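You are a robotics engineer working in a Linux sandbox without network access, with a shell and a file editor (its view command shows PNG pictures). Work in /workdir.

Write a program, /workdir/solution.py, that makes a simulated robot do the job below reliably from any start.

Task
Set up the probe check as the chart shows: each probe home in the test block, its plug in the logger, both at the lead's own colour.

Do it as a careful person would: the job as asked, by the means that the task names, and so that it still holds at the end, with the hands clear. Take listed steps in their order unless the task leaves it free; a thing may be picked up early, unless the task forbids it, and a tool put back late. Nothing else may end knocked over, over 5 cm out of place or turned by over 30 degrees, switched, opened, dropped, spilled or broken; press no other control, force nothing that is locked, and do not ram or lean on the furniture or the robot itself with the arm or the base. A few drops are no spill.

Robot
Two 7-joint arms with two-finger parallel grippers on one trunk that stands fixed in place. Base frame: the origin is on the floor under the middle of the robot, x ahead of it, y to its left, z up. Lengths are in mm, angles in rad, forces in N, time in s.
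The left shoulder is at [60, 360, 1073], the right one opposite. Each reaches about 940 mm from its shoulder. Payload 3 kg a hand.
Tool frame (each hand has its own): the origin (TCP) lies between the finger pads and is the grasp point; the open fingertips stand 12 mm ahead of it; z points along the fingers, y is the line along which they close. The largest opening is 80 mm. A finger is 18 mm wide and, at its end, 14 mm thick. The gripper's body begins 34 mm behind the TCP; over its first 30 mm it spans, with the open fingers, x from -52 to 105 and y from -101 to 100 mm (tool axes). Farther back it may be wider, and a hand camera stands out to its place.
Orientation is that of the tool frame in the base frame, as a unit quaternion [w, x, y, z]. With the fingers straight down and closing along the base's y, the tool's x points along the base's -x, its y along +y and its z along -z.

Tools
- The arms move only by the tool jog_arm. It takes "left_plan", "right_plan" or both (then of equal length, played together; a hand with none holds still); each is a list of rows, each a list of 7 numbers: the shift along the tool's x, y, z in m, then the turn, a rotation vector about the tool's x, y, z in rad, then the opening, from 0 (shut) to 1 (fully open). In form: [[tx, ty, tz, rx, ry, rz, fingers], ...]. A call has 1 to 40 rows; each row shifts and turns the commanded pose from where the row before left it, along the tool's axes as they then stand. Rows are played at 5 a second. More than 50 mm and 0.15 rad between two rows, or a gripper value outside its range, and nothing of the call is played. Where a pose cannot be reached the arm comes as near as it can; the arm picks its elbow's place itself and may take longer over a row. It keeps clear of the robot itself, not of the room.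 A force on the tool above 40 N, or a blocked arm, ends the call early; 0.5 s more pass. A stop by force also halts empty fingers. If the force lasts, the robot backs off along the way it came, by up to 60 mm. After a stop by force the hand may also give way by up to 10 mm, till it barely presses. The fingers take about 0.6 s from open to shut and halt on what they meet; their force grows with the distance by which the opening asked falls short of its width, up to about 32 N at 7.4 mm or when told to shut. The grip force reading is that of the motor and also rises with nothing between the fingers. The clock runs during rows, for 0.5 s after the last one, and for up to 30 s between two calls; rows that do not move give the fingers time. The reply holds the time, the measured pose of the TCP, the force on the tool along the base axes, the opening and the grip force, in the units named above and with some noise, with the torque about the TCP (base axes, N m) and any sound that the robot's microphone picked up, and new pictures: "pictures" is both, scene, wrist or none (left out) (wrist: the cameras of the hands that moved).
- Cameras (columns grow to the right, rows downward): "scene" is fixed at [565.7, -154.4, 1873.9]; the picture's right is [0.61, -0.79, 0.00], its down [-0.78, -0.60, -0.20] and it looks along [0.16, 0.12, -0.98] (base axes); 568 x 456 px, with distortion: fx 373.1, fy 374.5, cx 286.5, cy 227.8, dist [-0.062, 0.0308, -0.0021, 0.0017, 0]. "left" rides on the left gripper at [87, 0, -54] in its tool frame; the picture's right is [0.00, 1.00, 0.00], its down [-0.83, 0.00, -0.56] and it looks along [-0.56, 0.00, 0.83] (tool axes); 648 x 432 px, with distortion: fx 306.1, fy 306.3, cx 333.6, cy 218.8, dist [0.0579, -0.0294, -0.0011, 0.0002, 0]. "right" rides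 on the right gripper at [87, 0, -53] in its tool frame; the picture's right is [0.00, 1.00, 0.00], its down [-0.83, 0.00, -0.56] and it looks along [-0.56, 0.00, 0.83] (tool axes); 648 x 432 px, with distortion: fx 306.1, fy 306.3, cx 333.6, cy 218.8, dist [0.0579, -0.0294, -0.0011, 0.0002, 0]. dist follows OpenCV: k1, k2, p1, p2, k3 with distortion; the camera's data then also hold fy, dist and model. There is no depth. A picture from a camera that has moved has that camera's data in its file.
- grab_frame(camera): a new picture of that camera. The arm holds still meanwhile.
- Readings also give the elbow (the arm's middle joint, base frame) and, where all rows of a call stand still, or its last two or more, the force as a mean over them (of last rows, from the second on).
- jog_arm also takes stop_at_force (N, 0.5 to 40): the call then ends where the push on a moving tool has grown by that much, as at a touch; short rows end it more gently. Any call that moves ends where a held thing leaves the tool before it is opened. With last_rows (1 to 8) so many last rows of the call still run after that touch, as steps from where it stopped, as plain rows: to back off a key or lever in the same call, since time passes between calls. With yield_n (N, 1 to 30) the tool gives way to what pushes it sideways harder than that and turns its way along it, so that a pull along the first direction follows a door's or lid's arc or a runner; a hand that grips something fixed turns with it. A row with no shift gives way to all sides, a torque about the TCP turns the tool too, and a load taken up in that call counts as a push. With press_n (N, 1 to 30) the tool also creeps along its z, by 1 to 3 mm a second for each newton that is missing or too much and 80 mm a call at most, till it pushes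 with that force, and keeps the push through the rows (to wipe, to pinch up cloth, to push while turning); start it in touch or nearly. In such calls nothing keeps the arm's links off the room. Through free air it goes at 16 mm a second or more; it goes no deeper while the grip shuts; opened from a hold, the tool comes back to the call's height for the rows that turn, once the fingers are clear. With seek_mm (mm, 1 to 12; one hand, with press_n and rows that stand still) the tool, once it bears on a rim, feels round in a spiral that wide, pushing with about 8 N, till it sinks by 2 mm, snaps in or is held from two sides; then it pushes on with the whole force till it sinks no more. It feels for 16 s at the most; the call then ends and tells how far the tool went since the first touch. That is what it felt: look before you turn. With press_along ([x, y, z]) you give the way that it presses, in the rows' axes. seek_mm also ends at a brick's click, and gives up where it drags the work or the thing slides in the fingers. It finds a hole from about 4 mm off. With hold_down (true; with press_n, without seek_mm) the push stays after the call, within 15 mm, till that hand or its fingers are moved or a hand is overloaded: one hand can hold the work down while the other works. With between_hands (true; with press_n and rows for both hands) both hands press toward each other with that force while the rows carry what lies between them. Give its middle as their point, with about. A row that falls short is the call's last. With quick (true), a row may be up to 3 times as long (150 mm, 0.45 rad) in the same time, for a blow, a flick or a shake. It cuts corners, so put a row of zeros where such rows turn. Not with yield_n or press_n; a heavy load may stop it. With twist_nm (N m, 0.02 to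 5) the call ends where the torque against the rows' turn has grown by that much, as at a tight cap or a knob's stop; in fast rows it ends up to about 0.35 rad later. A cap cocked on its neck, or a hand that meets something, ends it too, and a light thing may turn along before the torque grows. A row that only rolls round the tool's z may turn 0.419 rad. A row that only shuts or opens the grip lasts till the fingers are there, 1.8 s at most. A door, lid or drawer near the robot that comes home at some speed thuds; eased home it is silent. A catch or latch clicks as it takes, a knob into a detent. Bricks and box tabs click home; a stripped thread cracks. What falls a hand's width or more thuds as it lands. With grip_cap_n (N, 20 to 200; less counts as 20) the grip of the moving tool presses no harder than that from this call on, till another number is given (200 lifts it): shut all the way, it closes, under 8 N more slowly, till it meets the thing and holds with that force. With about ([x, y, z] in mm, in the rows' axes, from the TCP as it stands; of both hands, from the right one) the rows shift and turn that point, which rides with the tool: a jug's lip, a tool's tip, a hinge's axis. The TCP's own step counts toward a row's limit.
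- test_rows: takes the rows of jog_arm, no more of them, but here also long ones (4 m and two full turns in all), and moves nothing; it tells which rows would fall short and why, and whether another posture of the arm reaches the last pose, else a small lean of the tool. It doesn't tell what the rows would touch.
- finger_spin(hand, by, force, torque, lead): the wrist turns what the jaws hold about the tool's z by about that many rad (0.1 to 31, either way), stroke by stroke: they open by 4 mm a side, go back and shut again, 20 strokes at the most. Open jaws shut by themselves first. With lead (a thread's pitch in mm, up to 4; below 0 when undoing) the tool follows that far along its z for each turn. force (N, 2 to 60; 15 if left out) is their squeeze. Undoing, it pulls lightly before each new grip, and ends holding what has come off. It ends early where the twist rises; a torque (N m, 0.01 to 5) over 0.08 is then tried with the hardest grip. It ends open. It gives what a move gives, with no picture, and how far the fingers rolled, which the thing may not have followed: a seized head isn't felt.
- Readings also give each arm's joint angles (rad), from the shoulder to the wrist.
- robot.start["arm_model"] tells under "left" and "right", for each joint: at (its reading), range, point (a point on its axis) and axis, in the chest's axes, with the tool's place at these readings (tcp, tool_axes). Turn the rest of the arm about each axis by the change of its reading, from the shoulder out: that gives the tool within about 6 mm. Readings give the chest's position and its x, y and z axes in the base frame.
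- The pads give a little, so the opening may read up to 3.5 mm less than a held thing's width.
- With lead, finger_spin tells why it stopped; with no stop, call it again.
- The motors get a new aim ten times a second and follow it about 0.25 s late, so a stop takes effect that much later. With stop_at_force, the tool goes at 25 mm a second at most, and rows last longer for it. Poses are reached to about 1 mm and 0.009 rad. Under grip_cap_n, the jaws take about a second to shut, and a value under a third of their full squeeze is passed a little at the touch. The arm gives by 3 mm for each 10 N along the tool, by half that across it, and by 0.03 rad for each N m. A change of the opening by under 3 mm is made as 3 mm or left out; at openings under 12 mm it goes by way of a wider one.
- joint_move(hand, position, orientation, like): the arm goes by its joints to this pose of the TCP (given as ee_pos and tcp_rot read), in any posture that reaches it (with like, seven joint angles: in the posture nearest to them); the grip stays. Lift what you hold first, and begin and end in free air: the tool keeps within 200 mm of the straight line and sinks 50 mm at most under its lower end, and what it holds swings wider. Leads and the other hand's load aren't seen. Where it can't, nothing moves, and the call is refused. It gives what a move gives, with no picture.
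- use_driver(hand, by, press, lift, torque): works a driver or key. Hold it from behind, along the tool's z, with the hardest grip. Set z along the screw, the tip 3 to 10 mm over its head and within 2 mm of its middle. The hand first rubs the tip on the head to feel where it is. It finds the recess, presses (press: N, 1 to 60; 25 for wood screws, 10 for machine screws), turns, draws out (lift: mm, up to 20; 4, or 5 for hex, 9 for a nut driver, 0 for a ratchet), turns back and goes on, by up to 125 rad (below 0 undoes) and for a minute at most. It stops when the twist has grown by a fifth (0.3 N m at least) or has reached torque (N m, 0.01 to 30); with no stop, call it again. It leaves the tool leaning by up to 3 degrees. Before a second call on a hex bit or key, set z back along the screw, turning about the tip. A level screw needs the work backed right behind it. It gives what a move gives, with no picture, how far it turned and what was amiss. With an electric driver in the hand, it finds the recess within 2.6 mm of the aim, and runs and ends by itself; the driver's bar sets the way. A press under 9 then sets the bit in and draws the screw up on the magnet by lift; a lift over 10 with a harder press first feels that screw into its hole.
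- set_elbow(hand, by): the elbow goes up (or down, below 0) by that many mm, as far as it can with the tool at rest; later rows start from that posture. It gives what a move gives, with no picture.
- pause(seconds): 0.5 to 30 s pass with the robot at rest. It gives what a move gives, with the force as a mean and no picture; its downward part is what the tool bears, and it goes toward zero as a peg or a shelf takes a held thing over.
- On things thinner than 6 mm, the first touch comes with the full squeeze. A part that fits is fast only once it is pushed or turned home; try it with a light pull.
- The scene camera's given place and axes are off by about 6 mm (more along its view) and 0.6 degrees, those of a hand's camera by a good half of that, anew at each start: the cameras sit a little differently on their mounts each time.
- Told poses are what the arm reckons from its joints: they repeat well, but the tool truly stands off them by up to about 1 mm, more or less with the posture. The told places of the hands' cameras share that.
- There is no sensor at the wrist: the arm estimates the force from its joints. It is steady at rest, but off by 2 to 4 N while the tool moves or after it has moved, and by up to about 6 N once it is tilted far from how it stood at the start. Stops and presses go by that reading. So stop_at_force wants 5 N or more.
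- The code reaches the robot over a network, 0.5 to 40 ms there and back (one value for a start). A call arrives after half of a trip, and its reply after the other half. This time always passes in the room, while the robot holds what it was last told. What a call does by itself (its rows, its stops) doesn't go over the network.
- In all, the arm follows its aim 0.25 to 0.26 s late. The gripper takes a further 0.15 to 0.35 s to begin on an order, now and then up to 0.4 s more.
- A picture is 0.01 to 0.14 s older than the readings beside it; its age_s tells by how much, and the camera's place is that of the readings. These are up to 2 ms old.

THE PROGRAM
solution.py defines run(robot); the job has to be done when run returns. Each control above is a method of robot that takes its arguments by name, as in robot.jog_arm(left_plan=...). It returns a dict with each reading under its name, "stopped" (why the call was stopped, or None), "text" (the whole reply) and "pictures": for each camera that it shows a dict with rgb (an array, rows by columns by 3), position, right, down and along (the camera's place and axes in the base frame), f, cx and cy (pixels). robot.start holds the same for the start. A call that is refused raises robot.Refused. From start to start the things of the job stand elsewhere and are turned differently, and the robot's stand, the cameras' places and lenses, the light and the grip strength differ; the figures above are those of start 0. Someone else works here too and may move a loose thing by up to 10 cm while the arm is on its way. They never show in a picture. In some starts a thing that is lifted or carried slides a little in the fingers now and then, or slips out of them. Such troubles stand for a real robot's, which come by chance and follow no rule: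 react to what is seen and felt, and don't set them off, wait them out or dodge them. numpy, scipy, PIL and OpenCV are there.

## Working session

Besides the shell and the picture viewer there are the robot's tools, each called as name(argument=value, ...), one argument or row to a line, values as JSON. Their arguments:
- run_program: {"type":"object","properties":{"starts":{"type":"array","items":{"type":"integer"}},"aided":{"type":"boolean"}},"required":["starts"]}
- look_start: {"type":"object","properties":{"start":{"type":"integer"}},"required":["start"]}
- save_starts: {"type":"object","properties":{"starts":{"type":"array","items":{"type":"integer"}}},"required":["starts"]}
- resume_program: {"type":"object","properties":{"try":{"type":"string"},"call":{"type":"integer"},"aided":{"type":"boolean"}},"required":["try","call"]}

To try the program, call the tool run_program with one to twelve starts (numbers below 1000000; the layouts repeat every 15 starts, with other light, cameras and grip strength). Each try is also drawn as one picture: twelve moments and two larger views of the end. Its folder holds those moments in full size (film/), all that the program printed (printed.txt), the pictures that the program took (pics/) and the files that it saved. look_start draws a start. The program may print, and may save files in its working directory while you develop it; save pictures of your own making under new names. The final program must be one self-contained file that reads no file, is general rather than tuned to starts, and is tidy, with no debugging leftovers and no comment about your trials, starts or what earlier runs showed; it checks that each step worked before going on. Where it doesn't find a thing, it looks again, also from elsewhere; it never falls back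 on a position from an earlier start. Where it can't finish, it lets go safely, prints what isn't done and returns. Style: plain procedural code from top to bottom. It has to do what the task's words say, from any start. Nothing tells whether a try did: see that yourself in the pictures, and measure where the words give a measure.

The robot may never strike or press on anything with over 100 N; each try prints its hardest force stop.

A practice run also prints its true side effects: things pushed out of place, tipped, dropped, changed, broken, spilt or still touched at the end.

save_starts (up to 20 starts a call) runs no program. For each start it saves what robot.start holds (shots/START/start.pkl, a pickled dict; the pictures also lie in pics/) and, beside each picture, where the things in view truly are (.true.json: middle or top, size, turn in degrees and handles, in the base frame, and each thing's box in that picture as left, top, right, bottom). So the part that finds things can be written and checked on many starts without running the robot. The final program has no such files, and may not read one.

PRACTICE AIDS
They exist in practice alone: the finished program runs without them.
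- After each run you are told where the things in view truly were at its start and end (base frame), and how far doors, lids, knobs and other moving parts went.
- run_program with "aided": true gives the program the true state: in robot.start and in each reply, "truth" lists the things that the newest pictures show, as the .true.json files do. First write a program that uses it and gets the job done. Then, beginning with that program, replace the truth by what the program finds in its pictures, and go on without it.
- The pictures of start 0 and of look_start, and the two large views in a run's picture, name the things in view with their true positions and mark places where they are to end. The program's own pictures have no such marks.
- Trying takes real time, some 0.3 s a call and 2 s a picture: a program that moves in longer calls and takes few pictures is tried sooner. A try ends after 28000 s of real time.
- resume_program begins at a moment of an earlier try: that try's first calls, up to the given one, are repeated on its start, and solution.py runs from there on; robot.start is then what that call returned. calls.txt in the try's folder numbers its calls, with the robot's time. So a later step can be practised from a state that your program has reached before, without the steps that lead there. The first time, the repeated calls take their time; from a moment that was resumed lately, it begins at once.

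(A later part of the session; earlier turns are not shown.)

```bash
cd /workdir && cat build.sh && wc -l dev/p*.py dev/debug.py && cat dev/p1_look.py
```

```text
#!/bin/bash
# build.sh [final]
cd /workdir
if [ "$1" = final ]; then cat dev/p[0-9]_*.py | grep -v '#DEBUG$' > solution.py; else cat dev/p[0-9]_*.py dev/debug.py > solution.py; fi
python -m py_compile solution.py
  415 dev/p1_look.py
  167 dev/p2_move.py
  234 dev/p3_pick.py
  341 dev/p4_seat.py
   18 dev/prof.py
   15 dev/pushes.py
   63 dev/debug.py
 1253 total
"""Set up the probe check: each probe into the test block and its plug into the logger, colour by colour.

Lengths are in mm and angles in rad, in the base frame. A hand's attitude is (yaw, pitch, roll), all zero with the
fingers down and the camera on the robot's side. An end's pose is (x, y, z, heading, tilt) of the middle of its grip.
"""
import cv2
import numpy as np
from scipy.optimize import linear_sum_assignment
from scipy.spatial.transform import Rotation

DEG = np.pi / 180
UP = np.array([0.0, 0.0, 1.0])
SIDE = {"left": 1, "right": -1}
OTHER = {"left": "right", "right": "left"}
TABLE = 740.0
SPACING = 32.0
DISC = 12.3

# The block takes the probes, the logger the plugs: height of the sockets, of the top above them, and so on.
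UNITS = {
    "probe": dict(height=22.0, top=24.25, label=9.65, depth=60.0, width=136.0),
    "plug": dict(height=80.0, top=45.4, label=13.1, depth=95.0, width=136.0),
}
# Half length and radius of an end's grip, length of its pin, how deep that goes in freely, and how high to aim it.
ENDS = {
    "probe": dict(half=21.3, radius=7.3, pin=39.1, free=25.0, aim=0.5),
    "plug": dict(half=13.5, radius=6.4, pin=13.3, free=5.0, aim=-0.6),
}
# Hue in degrees and its tolerance, range of saturation, range of log brightness: all against the bare table.
COLOURS = {
    "red": (-3, 15, 0.5, 9.0, -9.0, 9.0),
    "blue": (232, 22, 0.4, 9.0, -9.0, 9.0),
    "green": (148, 25, 0.35, 9.0, -9.0, 9.0),
    "yellow": (86, 11, 0.45, 9.0, -9.0, 9.0),
    "white": (243, 30, 0.07, 0.33, -0.25, 9.0),
    "brown": (24, 30, 0.11, 0.56, -1.6, -0.08),
    "purple": (292, 24, 0.35, 9.0, -9.0, 9.0),
    "orange": (48, 20, 0.45, 9.0, -0.9, 9.0),
}

world = {}


# ---------------------------------------------------------------- geometry and fitting

def unit(vectors):
    return vectors / (np.linalg.norm(vectors, axis=-1, keepdims=True) + 1e-9)


def ramp(x, low, high):
    return np.clip((x - low) / (high - low), 0.0, 1.0)


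def direction(heading, tilt=0.0):
    heading, tilt = np.broadcast_arrays(heading, tilt)
    return np.stack([np.cos(heading) * np.cos(tilt), np.sin(heading) * np.cos(tilt), np.sin(tilt)], -1)


def nearest_turn(angle, near):
    return angle + 2 * np.pi * np.round((near - angle) / (2 * np.pi))


def combinations(*choices):
    return np.stack(np.meshgrid(*choices, indexing="ij"), -1).reshape(-1, len(choices)).astype(float)


def grid(x0, x1, y0, y1, z, step):
    x, y = np.meshgrid(np.arange(x0, x1, step), np.arange(y0, y1, step), indexing="ij")
    return np.stack([x, y, np.full(x.shape, z)], -1).astype(float)


def solve(residuals, prior, spread, start, tolerance, rounds=6):
    """Robust Gauss-Newton fit of pixel residuals, held to a prior."""
    x, spread = np.array(start, float), np.asarray(spread, float)
    for _ in range(rounds):
        r = residuals(x)
        jacobian = np.array([(residuals(x + 1e-3 * s) - r) / 1e-3 for s in np.diag(spread)]).T
        weights = 0.25 / (1 + (r / tolerance) ** 2)
        normal = (jacobian.T * weights) @ jacobian + np.eye(len(x))
        x -= spread * np.linalg.solve(normal, jacobian.T @ (weights * r) + (x - prior) / spread)
    return x


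def climb(score, start, spread, rounds=8, count=200):
    """Random search that narrows down on the best scores."""
    random, best, spread = np.random.default_rng(0), np.array(start, float), np.array(spread, float)
    for _ in range(rounds):
        trials = best + spread * random.standard_normal((count, len(best)))
        trials[0] = best
        elite = trials[np.argsort(-score(trials))[:count // 8]]
        best, spread = elite.mean(0), 0.3 * spread + 0.7 * elite.std(0)
    return best, float(score(best[None])[0])


# ---------------------------------------------------------------- pictures

def with_fix(view, fix):
    """The view with its camera shifted (mm) and turned (centirad) from where it is told to be."""
    return dict(view, position=view["told"] + fix[:3] @ view["told_axes"],
                axes=Rotation.from_rotvec(fix[3:6] / 100).as_matrix() @ view["told_axes"])


def plain_view(picture, fix):
    u, _, v = np.linalg.svd(np.array([picture[k] for k in ("right", "down", "along")], float))
    rgb = cv2.GaussianBlur(np.asarray(picture["rgb"], np.float32), (0, 0), 0.6)
    return with_fix(dict(picture, rgb=rgb, told=np.array(picture["position"], float), told_axes=u @ v), fix)


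def project(view, points):
    q = (points - view["position"]) @ view["axes"].T
    depth = np.maximum(q[..., 2], 1e-3)
    x, y = np.clip(q[..., 0] / depth, -1.5, 1.5), np.clip(q[..., 1] / depth, -1.5, 1.5)
    k1, k2, p1, p2, k3 = view["dist"]
    r = x * x + y * y
    s = 1 + r * (k1 + r * (k2 + r * k3))
    u = x * s + 2 * p1 * x * y + p2 * (r + 2 * x * x)
    v = y * s + p1 * (r + 2 * y * y) + 2 * p2 * x * y
    return np.stack([view["f"] * u + view["cx"], view["fy"] * v + view["cy"]], -1)


def sample(image, pixels, outside=0.0):
    flat = pixels.reshape(-1, 2).astype(np.float32)
    count = len(flat)
    flat = np.pad(flat, ((0, 512 - count % 512), (0, 0))).reshape(-1, 512, 2)
    values = cv2.remap(image, flat, None, cv2.INTER_LINEAR, borderValue=(outside,) * 4)
    return values.reshape((-1,) + image.shape[2:])[:count].reshape(pixels.shape[:-1] + image.shape[2:])


def chroma(rgb):
    logs = np.log(rgb + 4.0)
    return np.stack([logs[..., 0] - logs[..., 1], logs[..., 1] - logs[..., 2]], -1)


def table_colour(view):
    """The commonest colour on the table's top: the white balance for this camera."""
    colours = sample(view["rgb"], project(view, grid(520, 900, -450, 450, TABLE, 5)), -1e3).reshape(-1, 3)
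    colours = colours[colours.min(1) > 50]
    tints = chroma(colours)
    centre = np.median(tints, 0)
    for share in (60, 45, 30, 30):
        distance = np.linalg.norm(tints - centre, axis=1)
        near = distance <= np.percentile(distance, share)
        centre = tints[near].mean(0)
    return np.median(colours[near], 0)


def add_shades(view, table):
    """Adds to the view how much each pixel looks like each lead's colour, like black and like bare table."""
    tint = chroma(view["rgb"]) - chroma(table)
    hue, saturation = np.arctan2(tint[..., 1], tint[..., 0]) / DEG, np.hypot(tint[..., 0], tint[..., 1])
    value, bare = np.log(view["rgb"].max(2) + 4.0), saturation < 0.05
    value -= np.median(value[bare]) if bare.mean() > 0.15 else np.log(0.9 * table.max())
    view.update(soft=np.sqrt(view["rgb"]), value=value.astype(np.float32), shades={})
    view["vivid"] = ramp(np.linalg.norm(tint + [0.05, 0.12], axis=2), 0.15, 0.45).astype(np.float32)
    view["black"] = (ramp(value, -0.5, -1.2) * ramp(saturation, 0.7, 0.4)).astype(np.float32)
    view["bare"] = (ramp(saturation, 0.14, 0.07) * ramp(value, -1.2, -0.8)).astype(np.float32)
    for name, (centre, width, least, most, darkest, brightest) in COLOURS.items():
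        shade = ramp(np.abs((hue - centre + 180) % 360 - 180), 1.25 * width, 0.75 * width)
        shade *= ramp(saturation, 0.7 * least, 1.3 * least) * ramp(saturation, 1.15 * most, 0.85 * most)
        shade *= ramp(value, darkest - 0.2, darkest + 0.2) * ramp(value, brightest + 0.1, brightest - 0.1)
        view["shades"][name] = shade.astype(np.float32)
    return view


def find_edges(view, pixels, across, span, width=1.5):
    """The strongest edge within span of each pixel, along the given directions, and whether it is a clear one."""
    steps = np.reshape(span, (-1, 1)) * np.linspace(-1, 1, 41) + np.zeros((len(pixels), 1))
    lines, half = pixels[:, None] + steps[..., None] * across[:, None], 0.5 * across[:, None]
    slope = np.linalg.norm(sample(view["soft"], lines + half, np.nan) - sample(view["soft"], lines - half, np.nan), axis=2)
    inside, slope = np.isfinite(slope).all(1), np.nan_to_num(slope) + 1e-4
    peak = steps[np.arange(len(steps)), slope.argmax(1)]
    weights = slope ** 3 * (np.abs(steps - peak[:, None]) < np.reshape(width, (-1, 1)))
    found = pixels + ((weights * steps).sum(1) / weights.sum(1))[:, None] * across
    return found, inside & (slope.max(1) > 0.25) & (np.abs(peak) < 0.95 * span)


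# ---------------------------------------------------------------- the rows of sockets: (x, y, z, yaw) of their middles

def row_axes(row):
    return np.array([direction(row[3]), direction(row[3] + np.pi / 2), UP])


def socket_place(kind, colour):
    row = world["rows"][kind]
    return row[:3] + SPACING * (3.5 - world["order"][kind].index(colour)) * row_axes(row)[1]


def row_marks(kind):
    """Points on each socket's coloured disc and on its label on the top, in the row's axes."""
    shape = UNITS[kind]
    marks = [(0, 9.5 * np.cos(a), 9.5 * np.sin(a)) for a in np.arange(4) * np.pi / 2]
    marks += [(shape["label"] + a, b, shape["top"]) for a in (-4.5, 4.5) for b in (-6.5, 6.5)]
    return np.array(marks) + SPACING * (3.5 - np.arange(8))[:, None, None] * [0, 1, 0]


def search_row(view, kind):
    """The best place for a row of eight evenly spaced patches of colour, and its score."""
    shape, step, layers = UNITS[kind], 2.0, []
    for height in (shape["height"], shape["height"] + shape["top"]):
        points = grid(450, 1050, -450, 450, TABLE + height, step)
        layers.append(cv2.GaussianBlur(sample(view["vivid"], project(view, points)), (0, 0), 0.8))
    best = (None, -np.inf)
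    for yaw in np.arange(-30, 30.1, 1.5) * DEG:
        score = 0.0
        for layer, back, spread in zip(layers, (0.0, shape["label"]), (7.0, 5.0)):
            kernel = np.zeros((101, 161), np.float32)
            marks = [(SPACING * (k - 3.5) + side, 1 / 16) for k in range(8) for side in (-spread, spread)]
            for along, weight in marks + [(SPACING * (k - 3), -1 / 7) for k in range(7)]:
                spot = (along * direction(yaw + np.pi / 2) + back * direction(yaw)) / step
                kernel[50 + round(spot[0]), 80 + round(spot[1])] += weight
            score = score + cv2.filter2D(layer, -1, kernel, borderType=cv2.BORDER_CONSTANT) / 2
        at = np.unravel_index(score.argmax(), score.shape)
        if score[at] > best[1]:
            best = (np.array([*points[at][:2], TABLE + shape["height"], yaw]), float(score[at]))
    return best


def read_colours(view, kind, row):
    """Gives each socket its colour; the row may be a socket or two off. Returns row, colours and how well they match."""
    best = (row, None, -1.0)
    for shift in (0, -1, 1, -2, 2):
        moved = row + [*(shift * SPACING * row_axes(row)[1]), 0]
        pixels = project(view, moved[:3] + row_marks(kind) @ row_axes(moved))
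        match = np.array([sample(shade, pixels).mean(1) for shade in view["shades"].values()]).T
        sockets, colours = linear_sum_assignment(-match)
        if match[sockets, colours].mean() > best[2]:
            best = (moved, [list(COLOURS)[c] for c in colours], match[sockets, colours].mean())
    return best


def row_outline(kind):
    shape, points, normals = UNITS[kind], [], []
    for k in range(8):
        middle = np.array([0.0, SPACING * (3.5 - k), 0.0])
        for angle in np.arange(32) * np.pi / 16:
            normals.append([0.0, np.cos(angle), np.sin(angle)])
            points.append(middle + DISC * np.array(normals[-1]))
        for along in (-0.6, -0.2, 0.2, 0.6):
            for a, b in ((1, along), (-1, along), (along, 1), (along, -1)):
                normals.append([int(a), int(b), 0.0])
                points.append(middle + [shape["label"] + 7.0 * a, 9.0 * b, shape["top"]])
    return np.array(points), np.array(normals)


def trace_row(view, kind, row, reach):
    """Where the outlines of the discs and labels show in the picture, within reach (mm) of their expected places."""
    local, normals = row_outline(kind)
    points, normals = row[:3] + local @ row_axes(row), normals @ row_axes(row)
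    tangents = np.cross(normals, np.where(local[:, 2:] > DISC + 1, UP, row_axes(row)[0]))
    pixels = project(view, points)
    across = unit(project(view, points + 0.5 * tangents) - pixels)[:, ::-1] * [1, -1]
    scale = np.sum((project(view, points + normals) - pixels) * across, 1)
    across, scale = across * np.sign(scale)[:, None], np.abs(scale)
    found, clear = find_edges(view, pixels, across, np.maximum(reach * scale, 2.0), np.maximum(0.6 * scale, 1.5))
    gap = np.maximum(1.2 * scale, 2.0)[:, None] * across
    for k, colour in enumerate(world["order"][kind]):
        part, shade = slice(48 * k, 48 * k + 48), view["shades"][colour]
        clear[part] &= sample(shade, found[part] - gap[part]) - sample(shade, found[part] + gap[part]) > 0.4
    clear &= scale > 0.3
    return local[clear], found[clear], across[clear]


def row_misfit(view, row, edges):
    local, found, across = edges
    return np.sum((project(view, row[:3] + local @ row_axes(row)) - found) * across, 1)


def fit_row(view, kind):
    """The row's pose in this picture and the edges that show it, or None. Looks near its last place, then farther."""
    last, marks = world["rows"][kind], row_marks(kind)
    near, far = np.arange(-14, 14.1, 1.0), np.arange(-130, 130.1, 3.25)
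    for trials in (combinations(near, near, [0], [0]), combinations(far, far, [0], np.arange(-24, 25, 3) * DEG)):
        score = []
        for turn in np.unique(trials[:, 3]):
            rows = last + trials[trials[:, 3] == turn]
            points = rows[:, None, None, :3] + marks @ row_axes(rows[0])
            seen = [sample(view["shades"][c], project(view, points[:, k])) for k, c in enumerate(world["order"][kind])]
            score.append(np.c_[np.sum(seen, (0, 2)), rows])
        score = np.concatenate(score)
        start = row = score[score[:, 0] >= score[:, 0].max() - 0.3, 1:].mean(0)
        for reach in (3.5, 2.0, 1.0):
            edges = trace_row(view, kind, row, reach)
            row = solve(lambda r: row_misfit(view, r, edges), start, [4.0, 4.0, 1.0, 0.02], row, reach / 3, 4)
        if np.sum(np.abs(row_misfit(view, row, edges)) < 1.1) >= max(35, 0.65 * len(edges[0])):
            return row, edges
    return None


def unit_box(kind):
    """Middle, axes and half sizes of the block or the logger."""
    shape, row = UNITS[kind], world["rows"][kind]
    tall = shape["height"] + shape["top"]
    middle = np.array([*(row[:3] + shape["depth"] / 2 * row_axes(row)[0])[:2], TABLE + tall / 2])
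    return middle, row_axes(row), np.array([shape["depth"] / 2, shape["width"], tall / 2])


def hidden(view, points):
    """Whether the block or the logger stands between the camera and each point."""
    result = np.zeros(points.shape[:-1], bool)
    for kind in UNITS:
        middle, axes, half = unit_box(kind)
        start, way = (view["position"] - middle) @ axes.T, (points - view["position"]) @ axes.T + 1e-9
        low, high = (-half - start) / way, (half - start) / way
        result |= np.minimum(low, high).max(-1) < np.minimum(np.maximum(low, high).min(-1), 1.0)
    return result


# ---------------------------------------------------------------- the ends of the leads

def end_score(view, colour, kind, poses):
    """How well the picture shows this end at each of the poses: about 1.6 at best."""
    half, radius, pin = (ENDS[kind][k] for k in ("half", "radius", "pin"))
    centres, along = poses[:, :3], direction(poses[:, 3], poses[:, 4])
    sight = unit(centres - view["position"])
    across = unit(np.cross(along, sight))
    ahead = np.sign(np.sum(along * sight, 1))[:, None] * np.cross(along, across)
    axes = np.stack([along, across, ahead], 1)

    def read(image, points):
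        return sample(image, project(view, centres[:, None] + np.array(points) @ axes))

    shade, stations = view["shades"][colour], np.linspace(1.2 - half, half - 1.2, 7)
    grip = read(shade, [(s, k * (radius - 1.5), 0) for s in stations for k in (-1, 0, 1)]).mean(1)
    beside = read(shade, [(s, k * (radius + 1.3), 0) for s in stations for k in (-1, 1)]).mean(1)
    beyond = read(shade, [(s * (half + d), k * 4, s * 0.7 * radius) for k in (-1, 1) for s, d in ((1, 1.5), (1, 5), (-1, 1.5))])
    boot = read(view["black"], [(-half - s, k * 1.2, -2) for s in (2, 5, 8) for k in (-1, 1)]).mean(1)
    lines = read(view["value"], [(s, k, 0) for s in np.linspace(half + 6, half + pin - 2, 5) for k in (-5, -1, 0, 1, 5)])
    lines = lines.reshape(-1, 5, 5)
    metal = ramp(np.abs(lines[..., 1:4] - lines[..., [0, 4]].mean(2, keepdims=True)).mean(2), 0.0, 0.25).mean(1)
    return grip * (1 + 0.5 * boot + 0.2 * metal) - 0.6 * beside - 0.5 * beyond.mean(1)


def spot_ends(view, colour, floor=TABLE):
    """Everything in the picture that may be an end of this lead, lying on a level at this height; the best first."""
    points = grid(460, 1030, -750, 750, floor + 7.0, 1.5)
    plan = cv2.blur(sample(view["shades"][colour], project(view, points)), (7, 7))
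    count, labels = cv2.connectedComponents((plan > 0.62).astype(np.uint8))
    found = []
    for label in range(1, count):
        blob = points[labels == label]
        if not 8 < len(blob) < 900 or hidden(view, blob).mean() > 0.5:
            continue
        middle = blob.mean(0)
        main = np.linalg.svd(blob - middle, full_matrices=False)[2][0]
        tries = []
        for kind in ENDS:
            for turn in (0, np.pi):
                start = [*middle[:2], floor + ENDS[kind]["radius"], np.arctan2(main[1], main[0]) + turn, 0.0]
                pose, score = climb(lambda poses: end_score(view, colour, kind, poses), start, [5, 5, 0, 0.25, 0], 7, 120)
                tries.append(dict(kind=kind, pose=pose, score=score))
        found.append(max(tries, key=lambda end: end["score"]))
    return sorted(found, key=lambda end: -end["score"])


def end_outline(kind):
    """Marks on an end's outline as the holding hand sees it: station, radius, angle, whether lengthwise, and part."""
    half, rim, pin = ENDS[kind]["half"], ENDS[kind]["radius"] + 0.28, ENDS[kind]["pin"]
    marks = [(-half, 4.0, a, 0, 0) for a in np.linspace(-95, 95, 13)]
    marks += [(-half - 10.3 * t, 4.0 - 1.33 * t, a, 1, 0) for t in (0.25, 0.45, 0.65, 0.85) for a in (-108, 108)]
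    marks += [(1.05 - half, rim, s * a, 0, 1) for a in np.linspace(85, 140, 8) for s in (-1, 1)]
    marks += [(-half - 10.3, 1.75, a, 0, 1) for a in (-30, -10, 10, 30)]
    marks += [(half - (2.6 if kind == "probe" else 0.4), rim, a, 0, 2) for a in np.linspace(-50, 50, 13)]
    if kind == "probe":
        marks += [(half + pin - d, 1.9, a, 1, 2) for d in (3, 6, 9, 12) for a in (-88, 88)]
        marks += [(half + pin, 1.5, a, 0, 2) for a in (-25, 0, 25)]
    return np.array(marks) * [1, 1, DEG, 1, 1]


def outline_pixels(view, marks, poses):
    """Where the marks show for each pose, and the outward direction across the outline there."""
    centres, along = poses[:, None, :3], direction(poses[:, 3], poses[:, 4])[:, None]
    side = unit(np.cross(along, view["position"] - centres))
    station, radius, angle, lengthwise = (marks[:, i, None] for i in range(4))
    out = np.cos(angle) * np.cross(side, along) + np.sin(angle) * side
    points = centres + station * along + radius * out
    tangents = np.where(lengthwise, along + 0.13 * out * (station < 0), np.cross(along, out))
    pixels = project(view, points)
    across = unit(project(view, points + 0.2 * tangents) - pixels)[..., ::-1] * [1, -1]
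    return pixels, across * np.sign(np.sum((project(view, points + 0.2 * out) - pixels) * across, -1))[..., None]


def outline_score(view, marks, poses, gap=1.5):
    pixels, across = outline_pixels(view, marks, poses)
    step = sample(view["soft"], pixels + gap * across) - sample(view["soft"], pixels - gap * across)
    step = np.where(marks[:, 4] == 0, np.maximum(step.max(-1), 0), np.linalg.norm(step, axis=-1))
    return (step / (step + 1.0)).mean(1)


def fit_held(view, kind, guess):
    """The pose of an end between the fingers, found near the guess or farther off, and the share of its outline seen."""
    marks, half = end_outline(kind), ENDS[kind]["half"]
    rear = guess[:3] - half * direction(guess[3], guess[4])
    sight = unit(rear - view["position"])
    side = unit(np.cross(direction(guess[3], guess[4]), sight))

    def poses(x):
        angles = guess[3:] + x[:, 3:]
        return np.c_[rear + x[:, :3] @ [side, np.cross(side, sight), sight] + half * direction(*angles.T), angles]

    def misfit(x):
        return np.sum((outline_pixels(view, marks, poses(x[None]))[0][0] - found) * across, 1) * clear

    back, fits = marks[marks[:, 4] < 2], []
    trials = combinations([-0.7, 0, 0.7], np.arange(-12, 12.1, 0.4), np.arange(-9, 9.1, 3), [0], np.array([-22, -10, 0, 10]) * DEG)
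    far = trials[np.argmax(outline_score(view, back, poses(trials), 2.0))]
    far, _ = climb(lambda x: outline_score(view, back, poses(x)), far, [0.3, 0.3, 2.0, 0, 0.1], 6)
    for start, tilts in ((np.zeros(5), np.arange(-2.4, 2.5, 0.3)), (far, np.arange(-8.1, 8.2, 0.3))):
        trials = start + combinations([-0.3, 0, 0.3], [-0.3, 0, 0.3], [0], np.arange(-2, 2.1, 0.5) * DEG, tilts * DEG)
        x = trials[np.argmax(outline_score(view, marks, poses(trials)))]
        for span in (2.2, 1.8):
            pixels, across = (v[0] for v in outline_pixels(view, marks, poses(x[None])))
            found, clear = find_edges(dict(soft=view["rgb"] / 10), pixels, across, span)
            x = solve(lambda x: 4 * misfit(x), np.zeros(5), [1, 5, 4, 0.03, 0.15], x, 2.0, 4)
        fits.append((poses(x[None])[0], np.mean(clear & (np.abs(misfit(x)) < 0.6))))
    return fits[int(fits[1][1] > fits[0][1] + 0.05)]
```

```bash
cd /workdir && cat dev/p2_move.py
```

```text
# ---------------------------------------------------------------- moving the hands

UPRIGHT = [0.0, -0.6, 0.0, 2.75, 0.0, 1.0, 0.0]


def orientation(angles):
    angles = np.asarray(angles, float)
    turns = Rotation.from_euler("ZYX", angles.reshape(-1, 3) * [1, -1, 1])
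    return turns.as_matrix().reshape(angles.shape + (3,)) * [-1.0, 1.0, -1.0]


def bearing(hand, position):
    return np.arctan2(position[..., 1] - 360.0 * SIDE[hand], position[..., 0] - 60.0)


def wrist_yaw(hand, position, yaw):
    """The same yaw, counted in the turn that the last joint can give."""
    return nearest_turn(yaw, bearing(hand, position) - 45 * DEG * SIDE[hand])


def spare_reach(hand, position, angles):
    """How many mm the arm has to spare at this pose; below zero it is out of reach or past the last joint's end."""
    fingers = orientation(angles)[..., 2]
    arm = position - 207.0 * fingers - [60.0, 360.0 * SIDE[hand], 1073.0]
    along = np.sum(arm * fingers, -1)
    spare = 719.4 - np.hypot(along, np.sqrt(np.sum(arm * arm, -1) - along ** 2) - 88.0)
    twist = np.abs(SIDE[hand] * (np.asarray(angles)[..., 0] - bearing(hand, position)) / DEG + 45)
    return np.minimum(spare, 3 * (158 - twist))


def tool_pose(hand):
    reading = world["reading"]
    position = np.array(reading[hand + "_ee_pos"], float)
    w, x, y, z = reading[hand + "_tcp_rot"]
    axes = Rotation.from_quat([x, y, z, w]).as_matrix()
    angles = Rotation.from_matrix(axes * [-1.0, 1.0, -1.0]).as_euler("ZYX") * [1, -1, 1]
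    angles[0] = nearest_turn(angles[0], bearing(hand, position) + SIDE[hand] * reading[hand + "_joint angles"][6])
    return position, angles


def holds(hand):
    return world["grip"][hand] == 0 and 9.0 < world["reading"][hand + "_opening"] < 15.0


def path_rows(hand, path, grip, step):
    (position, angles), rows = tool_pose(hand), []
    axes = orientation(angles)
    for goal, goal_angles in path:
        goal, goal_angles = np.asarray(goal, float), np.asarray(goal_angles, float)
        count = int(max(np.linalg.norm(goal - position) / step, np.linalg.norm(goal_angles - angles) / 0.13)) + 1
        for i in range(1, count + 1):
            after = orientation(angles + (goal_angles - angles) * i / count)
            shift, turn = (goal - position) @ axes / count / 1000, Rotation.from_matrix(axes.T @ after).as_rotvec()
            rows.append([*map(float, shift), *map(float, turn), grip])
            axes = after
        position, angles = goal, goal_angles
    return rows


def move(hand, *path, opening=None, step=40.0, rest=0, picture=False, **options):
    """Takes the hand through the poses (position, angles) and then rests for some rows. Returns the reply."""
    grip = world["grip"][hand] if opening is None else float(opening) / 80.0
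    rows = path_rows(hand, path, grip, step) + [[0.0] * 6 + [grip]] * rest
    for first in range(0, len(rows), 40):
        pictures = "wrist" if picture and first + 40 >= len(rows) else "none"
        reading = world["robot"].jog_arm(**{hand + "_plan": rows[first:first + 40]}, pictures=pictures, **options)
        world["reading"], world["grip"][hand] = reading, grip
        trace(hand, reading, path)  #DEBUG
        if reading["stopped"]:
            break
    return reading


def look(hand, *path, **options):
    """Moves the hand, lets it settle and returns what its camera sees."""
    reading = move(hand, *path, rest=3, picture=True, **options)
    if reading["stopped"]:
        reading = move(hand, rest=3, picture=True)
    view = plain_view(reading["pictures"][hand], world["fix"][hand])
    keep(hand, reading)  #DEBUG
    if hand not in world["table"]:
        world["table"][hand] = table_colour(view)
    return add_shades(view, world["table"][hand])


def route(hand, position, angles, height=TABLE + 160):
    """A way to a pose that goes over the logger, and turns the hand only well in front of the chart."""
    start, attitude = tool_pose(hand)
    position, angles = np.asarray(position, float), np.asarray(angles, float)
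    way = [([*start[:2], max(start[2], height)], attitude), ([min(start[0], 720), start[1], max(start[2], height)], attitude),
           ([min(position[0], 720), position[1], max(position[2], height)], angles),
           ([*position[:2], max(position[2], height)], angles), (position, angles)]
    before = [(start, attitude)] + way
    return [b for a, b in zip(before, way) if np.linalg.norm(np.subtract(a[0], b[0])) > 1 or b is way[2]]


def park(hand):
    """Takes the hand to the side, and sets its arm upright again if the elbow has swung out."""
    if world["parked"][hand]:
        return
    reading = move(hand, *route(hand, (390, 450 * SIDE[hand], TABLE + 290), (0, 0, 0)))
    world["parked"][hand] = not reading["stopped"]
    if world["parked"][hand] and abs(reading[hand + "_joint angles"][2]) > 0.4:
        try:
            world["reading"] = world["robot"].joint_move(hand=hand, position=reading[hand + "_ee_pos"],
                                                         orientation=reading[hand + "_tcp_rot"], like=UPRIGHT)
            trace(hand, world["reading"], []); note("! posture", reading[hand + "_joint angles"][2], world["reading"][hand + "_joint angles"][2])  #DEBUG
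        except world["robot"].Refused as refusal:
            print("The arm stays as it is:", refusal)


def use(hand):
    """Gets the other hand out of the way, and this one's arm into a good posture if it is empty."""
    park(OTHER[hand])
    if abs(world["reading"][hand + "_joint angles"][2]) > 1.0 and not holds(hand):
        park(hand)
    world["parked"][hand] = False


# ---------------------------------------------------------------- finding the block and the logger

def find_rows(hand, view):
    """Finds both rows and the order of their colours in a view that shows them whole."""
    found = {kind: read_colours(view, kind, search_row(view, kind)[0]) for kind in UNITS}
    note("rows", hand, [(f[0], round(float(f[2]), 2), "".join(c[0] for c in f[1])) for f in found.values()])  #DEBUG
    if min(match for _, _, match in found.values()) < 0.55:
        return False
    world["rows"] = {kind: row for kind, (row, _, _) in found.items()}
    world["order"] = {kind: order for kind, (_, order, _) in found.items()}
    return True


def locate_units():
    for hand, y in (("left", 0), ("right", 0), ("left", 150), ("right", -150), ("left", 300), ("right", -300)):
        use(hand)
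        if find_rows(hand, look(hand, *route(hand, (560, y, TABLE + 260), (0, 12 * DEG, 0)), opening=80)):
            return True
    return False


def calibrate(hand):
    """Finds how the hand's camera truly sits on its mount, from several views of the sockets."""
    use(hand)
    side, middle, seen = SIDE[hand], world["rows"]["probe"], []
    prior = x = np.r_[np.zeros(6), world["rows"]["probe"], world["rows"]["plug"]]
    for dx, dy, z, yaw, pitch, roll in ((-110, 30, 250, 0, 10, 0), (-80, 30, 140, 0, 8, 0), (-60, -20, 110, 25, 5, 0),
                                        (20, 40, 180, 0, -10, 0), (-50, 110, 110, -35, 10, 0), (-60, 70, 150, 0, 22, -15)):
        position = (middle[0] + dx, middle[1] + side * dy, TABLE + z)
        angles = np.array([side * yaw, pitch, side * roll]) * DEG
        view = look(hand, *([(position, angles)] if seen else route(hand, position, angles)), opening=80)
        for i, kind in enumerate(UNITS):
            fit = fit_row(view, kind)
            if fit:
                seen.append((view, i, fit[1]))
        if not seen:
            continue

        def residuals(x):
            return np.concatenate([row_misfit(with_fix(v, x), x[6 + 4 * i:10 + 4 * i], edges) for v, i, edges in seen])

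        x = solve(residuals, prior, [3, 3, 4, 0.6, 0.6, 0.6] + 2 * [20, 20, 1, 0.1], x, 2.0, 3)
        x = solve(residuals, prior, [3, 3, 4, 0.6, 0.6, 0.6] + 2 * [20, 20, 1, 0.1], x, 0.4, 5)
        world["fix"][hand], world["rows"] = x[:6], {"probe": x[6:10], "plug": x[10:14]}
    note("calibrated", hand, x, len(seen), np.median(np.abs(residuals(x))).round(2))  #DEBUG
    return len(seen) >= 6
```

```bash
cd /workdir && cat dev/p3_pick.py
```

```text
# ---------------------------------------------------------------- finding an end and planning its grasp

PLAN = grid(440, 900, -520, 520, TABLE + 3, 2.0)


def note_wall(view):
    """Records how far back the table is free, before something large and white: the chart."""
    points = grid(840, 1100, -750, 750, TABLE, 2.0)
    pixels = project(view, points)
    white = (sample(view["shades"]["white"], pixels) > 0.5) & (pixels[..., 1] < 305) & ~hidden(view, points)
    white = cv2.morphologyEx(white.astype(np.uint8), cv2.MORPH_OPEN, np.ones((4, 24), np.uint8))
    white = cv2.morphologyEx(cv2.morphologyEx(white, cv2.MORPH_CLOSE, np.ones((13, 13), np.uint8)), cv2.MORPH_OPEN, np.ones((15, 15), np.uint8))
    front = np.where(white.any(0), points[white.argmax(0), 0, 0], 1100.0)
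    world["wall"] = np.minimum(world["wall"], cv2.erode(front[None], np.ones((1, 21), np.uint8))[0])


def seated_pose(kind, colour):
    row = world["rows"][kind]
    return np.r_[socket_place(kind, colour) - ENDS[kind]["half"] * direction(row[3]), row[3], 0.0]


def loose_ends(view, colour, floor=TABLE):
    """The well seen ends of this lead, leaving out those that are home."""
    ends = [end for end in spot_ends(view, colour, floor) if end["score"] > 1.0 and (end["kind"], colour) not in world["home"]]
    for kind in ENDS:
        if (kind, colour) in world["home"]:
            seat = project(view, seated_pose(kind, colour)[:3])
            size = 25 * view["f"] / np.linalg.norm(seated_pose(kind, colour)[:3] - view["position"])
            ends = [end for end in ends if np.linalg.norm(project(view, end["pose"][:3]) - seat) > size]
    return ends


def survey(hand, own=None):
    """Looks over the table on this hand's side. Notes where ends lie, and where anything but the own lead does."""
    best, y = {}, world["rows"]["probe"][1] + 240 * SIDE[hand]
    use(hand)
    for x, z, pitch in ((640, 230, -12), (720, 250, 2))[:1 if own else 2]:
        view = look(hand, *route(hand, (x, y, TABLE + z), (0, pitch * DEG, 0)), opening=80)
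        tag("survey")  #DEBUG
        note_wall(view)
        pixels = project(view, PLAN)
        free = cv2.dilate(view["shades"][own], np.ones((5, 5), np.uint8)) if own else 0.0
        taken = 1.0 - sample(np.maximum(view["bare"], free), pixels, np.nan)
        world["clutter"] = np.where(np.isfinite(taken) & (pixels[..., 1] < 300) & ~hidden(view, PLAN), taken, world["clutter"])
        for colour in COLOURS:
            for end in loose_ends(view, colour):
                if end["score"] > best.get((end["kind"], colour), 0):
                    best[end["kind"], colour], world["ends"][end["kind"], colour] = end["score"], end["pose"]


def search_end(kind, colour):
    """Looks for an end from one place after another, beginning where it is likely to be. Returns its pose or None."""
    middle = world["rows"]["probe"][1]
    guess = world["ends"].get((kind, colour), world["ends"].get(("plug", colour), np.array([600.0, middle])))
    side = 1 if guess[1] > middle else -1
    places = [(np.clip(guess[0] + 10, 600, 740), guess[1], 200, 0)]
    for s in (side, -side):
        places += [(620, middle + 220 * s, 230, 0), (740, middle + 260 * s, 230, 0), (580, middle + 40 * s, 200, 0),
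                   (660, middle + 300 * s, 200, -70 * s), (660, middle + 450 * s, 260, 0)]
    for x, y, z, yaw in places:
        hand = "left" if y > 0 else "right"
        if world["parked"].get(hand) and abs(y) < 120:
            hand = "right" if y > 0 else "left"
        use(hand)
        view = look(hand, *route(hand, (x, y, TABLE + z), (yaw * DEG, -10 * DEG, 0)), opening=80)
        tag("search")  #DEBUG
        for end in loose_ends(view, colour):
            if end["kind"] == kind:
                return end["pose"]
    return None


def hand_points(openings):
    """Points on the outside of the hand in the tool frame, for each opening; the first eight are the fingertips."""
    body = [(x, y, -35) for x in (-19, 19) for y in np.arange(-88, 89, 22)]
    body += [(x, y, z) for x in (-31, 31) for y in np.arange(-90, 91, 22.5) for z in (-46, -75, -110)]
    body += [(x, y, z) for x in (-18, 18) for y in (-101, 101) for z in (-45, -75, -110)]
    body += [(x, y, z) for y in (-24, 0, 24) for x, z in ((-52, -45), (-52, -81), (60, -45), (87, -43), (107, -68), (85, -95))]
    fingers = np.array([(x, s * y, z) for z, thick in ((12, 14), (-5, 19), (-22, 25)) for x in (-9, 9) for s in (-1, 1)
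                        for y in (0.01, thick)])
    fingers = fingers + np.reshape(openings, (-1, 1, 1)) / 2 * np.sign(fingers) * [0, 1, 0]
    return np.concatenate([fingers, np.broadcast_to(body, (len(fingers), len(body), 3))], 1)


def clearance(positions, angles, openings, beside=None):
    """The least distance from the hand to the block, the logger, the ends that are home, the chart and the table."""
    points = positions[:, None] + hand_points(openings) @ np.swapaxes(orientation(angles), 1, 2)
    boxes = [unit_box(kind) for kind in UNITS]
    for kind, colour in world["home"]:
        if kind != beside:
            size = np.array([ENDS[kind]["half"] + 5, ENDS[kind]["radius"], ENDS[kind]["radius"]])
            axes = row_axes(world["rows"][kind])
            boxes.append((seated_pose(kind, colour)[:3] - 5 * axes[0], axes, size))
    wall = world["wall"][np.clip((points[..., 1] + 750) / 2, 0, 749).astype(int)]
    least = np.minimum((wall + 0.15 * (points[..., 2] - TABLE) - points[..., 0]).min(1), (points[:, 24:, 2] - TABLE - 12).min(1))
    for middle, axes, half in boxes:
        out = np.abs((points - middle) @ axes.T) - half
        least = np.minimum(least, (np.linalg.norm(np.maximum(out, 0), axis=2) + np.minimum(out.max(2), 0)).min(1))
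    return least


def holding_pose(held, centre, heading, roll=0.0):
    """The hand's pose that puts the held end (middle and axis in the tool frame) level at this place and heading."""
    axes = orientation((heading, np.arctan2(held[1][2], -held[1][0]), roll))
    axes = Rotation.from_rotvec(np.cross(axes @ held[1], direction(heading))).as_matrix() @ axes
    angles = Rotation.from_matrix(axes * [-1.0, 1.0, -1.0]).as_euler("ZYX") * [1, -1, 1]
    angles[0] = nearest_turn(angles[0], heading)
    return centre - axes @ held[0], angles


def seating_hand(kind, colour):
    """The hand on the socket's side pushes the end home; the other one steadies the block or the logger."""
    return "left" if world["order"][kind].index(colour) < 4 else "right"


def seating_roll(hand, kind, colour, held, margin=0.0):
    """The least sideways lean with which this hand can put the held end into its socket, or None."""
    seat = seated_pose(kind, colour)
    if kind == "plug" and hand != seating_hand(kind, colour) or held[1][0] > 0 or not -2 < held[0][2] < 12:
        return None
    for roll in np.array([0, 3, -3, 6, -6]) * DEG:
        position, angles = holding_pose(held, seat[:3], seat[3], roll)
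        room = clearance(position[None], angles[None], [18.0], kind)[0]
        if spare_reach(hand, position, angles) > 3 + 3 * margin and room > 0.5 + margin and angles[1] > margin * DEG:
            return roll
    return None


def planned_hold(shift, pitch, depth=7.5):
    axis = np.array([-np.cos(pitch), 0.0, np.sin(pitch)])
    return np.array([0.0, 0.0, depth]) - shift * axis, axis


def clutter_cost(view, kind, pose, positions, angles, openings):
    """How much of other things lies where the fingers would come down, or between them and the end."""
    points = grid(pose[0] - 70, pose[0] + 70, pose[1] - 70, pose[1] + 70, pose[2] - 2, 1.0)
    local = np.abs((points - pose[:3]) @ np.array([direction(pose[3]), direction(pose[3] + np.pi / 2)]).T)
    own = (local[..., 0] < ENDS[kind]["half"] + 12) & (local[..., 1] < ENDS[kind]["radius"] + 1.5)
    taken = ((sample(view["bare"], project(view, points), 1.0) < 0.5) & ~own).astype(np.uint8)
    thick = cv2.morphologyEx(taken, cv2.MORPH_OPEN, cv2.getStructuringElement(cv2.MORPH_ELLIPSE, (9, 9)))
    tips = np.array([(x, s * y, 10.0) for x in np.arange(-10, 11, 4) for s in (-1, 1) for y in np.arange(-5, 16, 2.5) + 0.01])
    sides = np.array([s for _ in range(6) for s in (-1, 1) for _ in range(9)])
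    tips = tips + openings[:, None, None] / 2 * sides[:, None] * [0, 1, 0]
    spots = (positions[:, None] + tips @ np.swapaxes(orientation(angles), 1, 2) - points[0, 0])[..., [1, 0]]
    return 25 * sample(taken.astype(np.float32), spots).mean(1) + 100 * sample(thick.astype(np.float32), spots).mean(1)


def plan_grasp(kind, colour, pose, view=None, hands=tuple(SIDE)):
    """The best way to take an end that lies at this pose, or None. One that does not allow seating it costs more."""
    radius, along = ENDS[kind]["radius"], direction(pose[3], pose[4])
    shifts = (1.0, -3.0, 5.0, -7.0) if kind == "probe" else (-2.5, -5.0, 2.0)
    shift, slant, pitch, roll, turn, gap = combinations(
        shifts, np.arange(-45, 46, 15) * DEG, np.arange(-12, 25, 6) * DEG, np.arange(-8, 9, 4) * DEG, (0, np.pi), (5.0, 2.5)).T
    openings = 2 * radius / np.cos(slant) + 18 * np.tan(np.abs(slant)) + 2 * gap
    angles = np.stack([pose[3] + slant + turn, pitch, roll], 1)
    axes, grips = orientation(angles), pose[:3] + shift[:, None] * along
    lowest = (hand_points(openings)[:, :8] @ axes[:, 2, :, None])[..., 0].min(1)
    depth = np.maximum(7.0, (TABLE + 1.0 - grips[:, 2] - lowest) / -axes[:, 2, 2])
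    positions = grips - depth[:, None] * axes[:, :, 2]
    room = np.minimum(clearance(positions, angles, openings), clearance(positions - 35 * axes[:, :, 2], angles, openings))
    cost = (np.abs(pitch / DEG - 12) / 10 + (slant / DEG / 18) ** 2 + np.abs(roll / DEG) / 4 + np.abs(shift - shifts[0]) / 8
            + (5 - gap) / 4 + 3 * ramp(depth, 9.0, 12.0) + 3 * ramp(room, 12, 2) + 1e3 * ((room < 2) | (depth > 12)))
    if view is not None:
        cost = cost + clutter_cost(view, kind, pose, positions, angles, openings)
    plans = []
    for hand in hands:
        angles[:, 0] = wrist_yaw(hand, positions, angles[:, 0])
        spare, direct = spare_reach(hand, positions, angles), np.zeros(len(cost), bool)
        for s, p in combinations(shifts, np.unique(pitch[pitch > 0])):
            if seating_roll(hand, kind, colour, planned_hold(s, p), 2.5) is not None:
                direct |= (shift == s) & (pitch == p) & (turn == 0)
        total = cost + 3 * ramp(spare, 25, 5) + 1e3 * (spare < 5) + 14 * ~direct + ramp(spare, 150, 25) + (hand != seating_hand(kind, colour))
        i = total.argmin()
        note("plan", hand, round(total[i], 1), "shift", shift[i], "slant", round(slant[i] / DEG), (angles[i] / DEG).round(), "open", round(openings[i]), "depth", round(depth[i], 1), "room", round(room[i]), "spare", round(spare[i]), direct[i])  #DEBUG
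        plans.append(dict(cost=total[i], hand=hand, position=positions[i], angles=angles[i].copy(), opening=openings[i], grip=grips[i]))
    plan = min(plans, key=lambda p: p["cost"])
    return plan if plan["cost"] < 1e3 else None


def held_pose(hand, held):
    position, angles = tool_pose(hand)
    centre, along = position + orientation(angles) @ held[0], orientation(angles) @ held[1]
    return np.r_[centre, np.arctan2(along[1], along[0]), np.arcsin(along[2])]


def check_hold(hand, kind, held, view):
    """The hold as the hand's own camera shows it, or None if the end is not seen there."""
    pose, share = fit_held(view, kind, held_pose(hand, held))
    position, angles = tool_pose(hand)
    seen = (pose[:3] - position) @ orientation(angles), direction(pose[3], pose[4]) @ orientation(angles)
    note("hold", seen[0], "yaw", round(seen[1][1] / DEG, 2), "pitch", round(np.arcsin(seen[1][2]) / DEG, 2), "share", round(share, 2))  #DEBUG
    world["held"] = seen  #DEBUG
    return seen if share > 0.6 and holds(hand) else None


def take(kind, colour, pose):
    """Looks at the end from close by, grasps it and lifts it. Returns the hand and the hold, or None."""
    plan = plan_grasp(kind, colour, pose)
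    for _ in range(3):
        if plan is None:
            return None
        hand, back = plan["hand"], -orientation(plan["angles"])[:, 2]
        use(hand)
        view = look(hand, *route(hand, plan["position"] + 85 * back, plan["angles"]), opening=max(plan["opening"], 30))
        tag("hover")  #DEBUG
        ends = [end for end in loose_ends(view, colour) if end["kind"] == kind]
        if not ends:
            return None
        pose, _ = climb(lambda poses: end_score(view, colour, kind, poses), ends[0]["pose"], [1, 1, 0, 0.04, 0])
        world["ends"][kind, colour] = pose
        note("hover", pose, ends[0]["score"])  #DEBUG
        before, plan = plan, plan_grasp(kind, colour, pose, view)
        if plan and plan["hand"] == hand and np.linalg.norm(plan["grip"] - before["grip"]) < 25 and abs(plan["angles"][0] - before["angles"][0]) < 50 * DEG:
            break
    else:
        return None
    position, angles, back = plan["position"], plan["angles"], -orientation(plan["angles"])[:, 2]
    move(hand, (position + 60 * back, angles), (position + 22 * back, angles), opening=plan["opening"], step=20, rest=2)
    move(hand, (position, angles), step=5, rest=1, stop_at_force=9)
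    move(hand, opening=0, rest=4)
    axes = orientation(tool_pose(hand)[1])
    along = direction(pose[3], pose[4]) @ axes
    axis = unit(along * [1, 0, 1])
    held = ((plan["grip"] - tool_pose(hand)[0]) @ axes * [1, 0, 1] + ((pose[:3] - plan["grip"]) @ axes @ along) * axis, axis)
    world["held"] = held  #DEBUG
    if holds(hand):
        view = look(hand, (position + 20 * back, angles), (position + 20 * back + 40 * UP, angles), step=15)
        tag("lifted")  #DEBUG
        if holds(hand):
            return hand, (check_hold(hand, kind, held, view) if axis[0] < 0 else None) or held
    move(hand, opening=plan["opening"], rest=3)
    move(hand, (position + 60 * back, angles), step=15)
    return None
```

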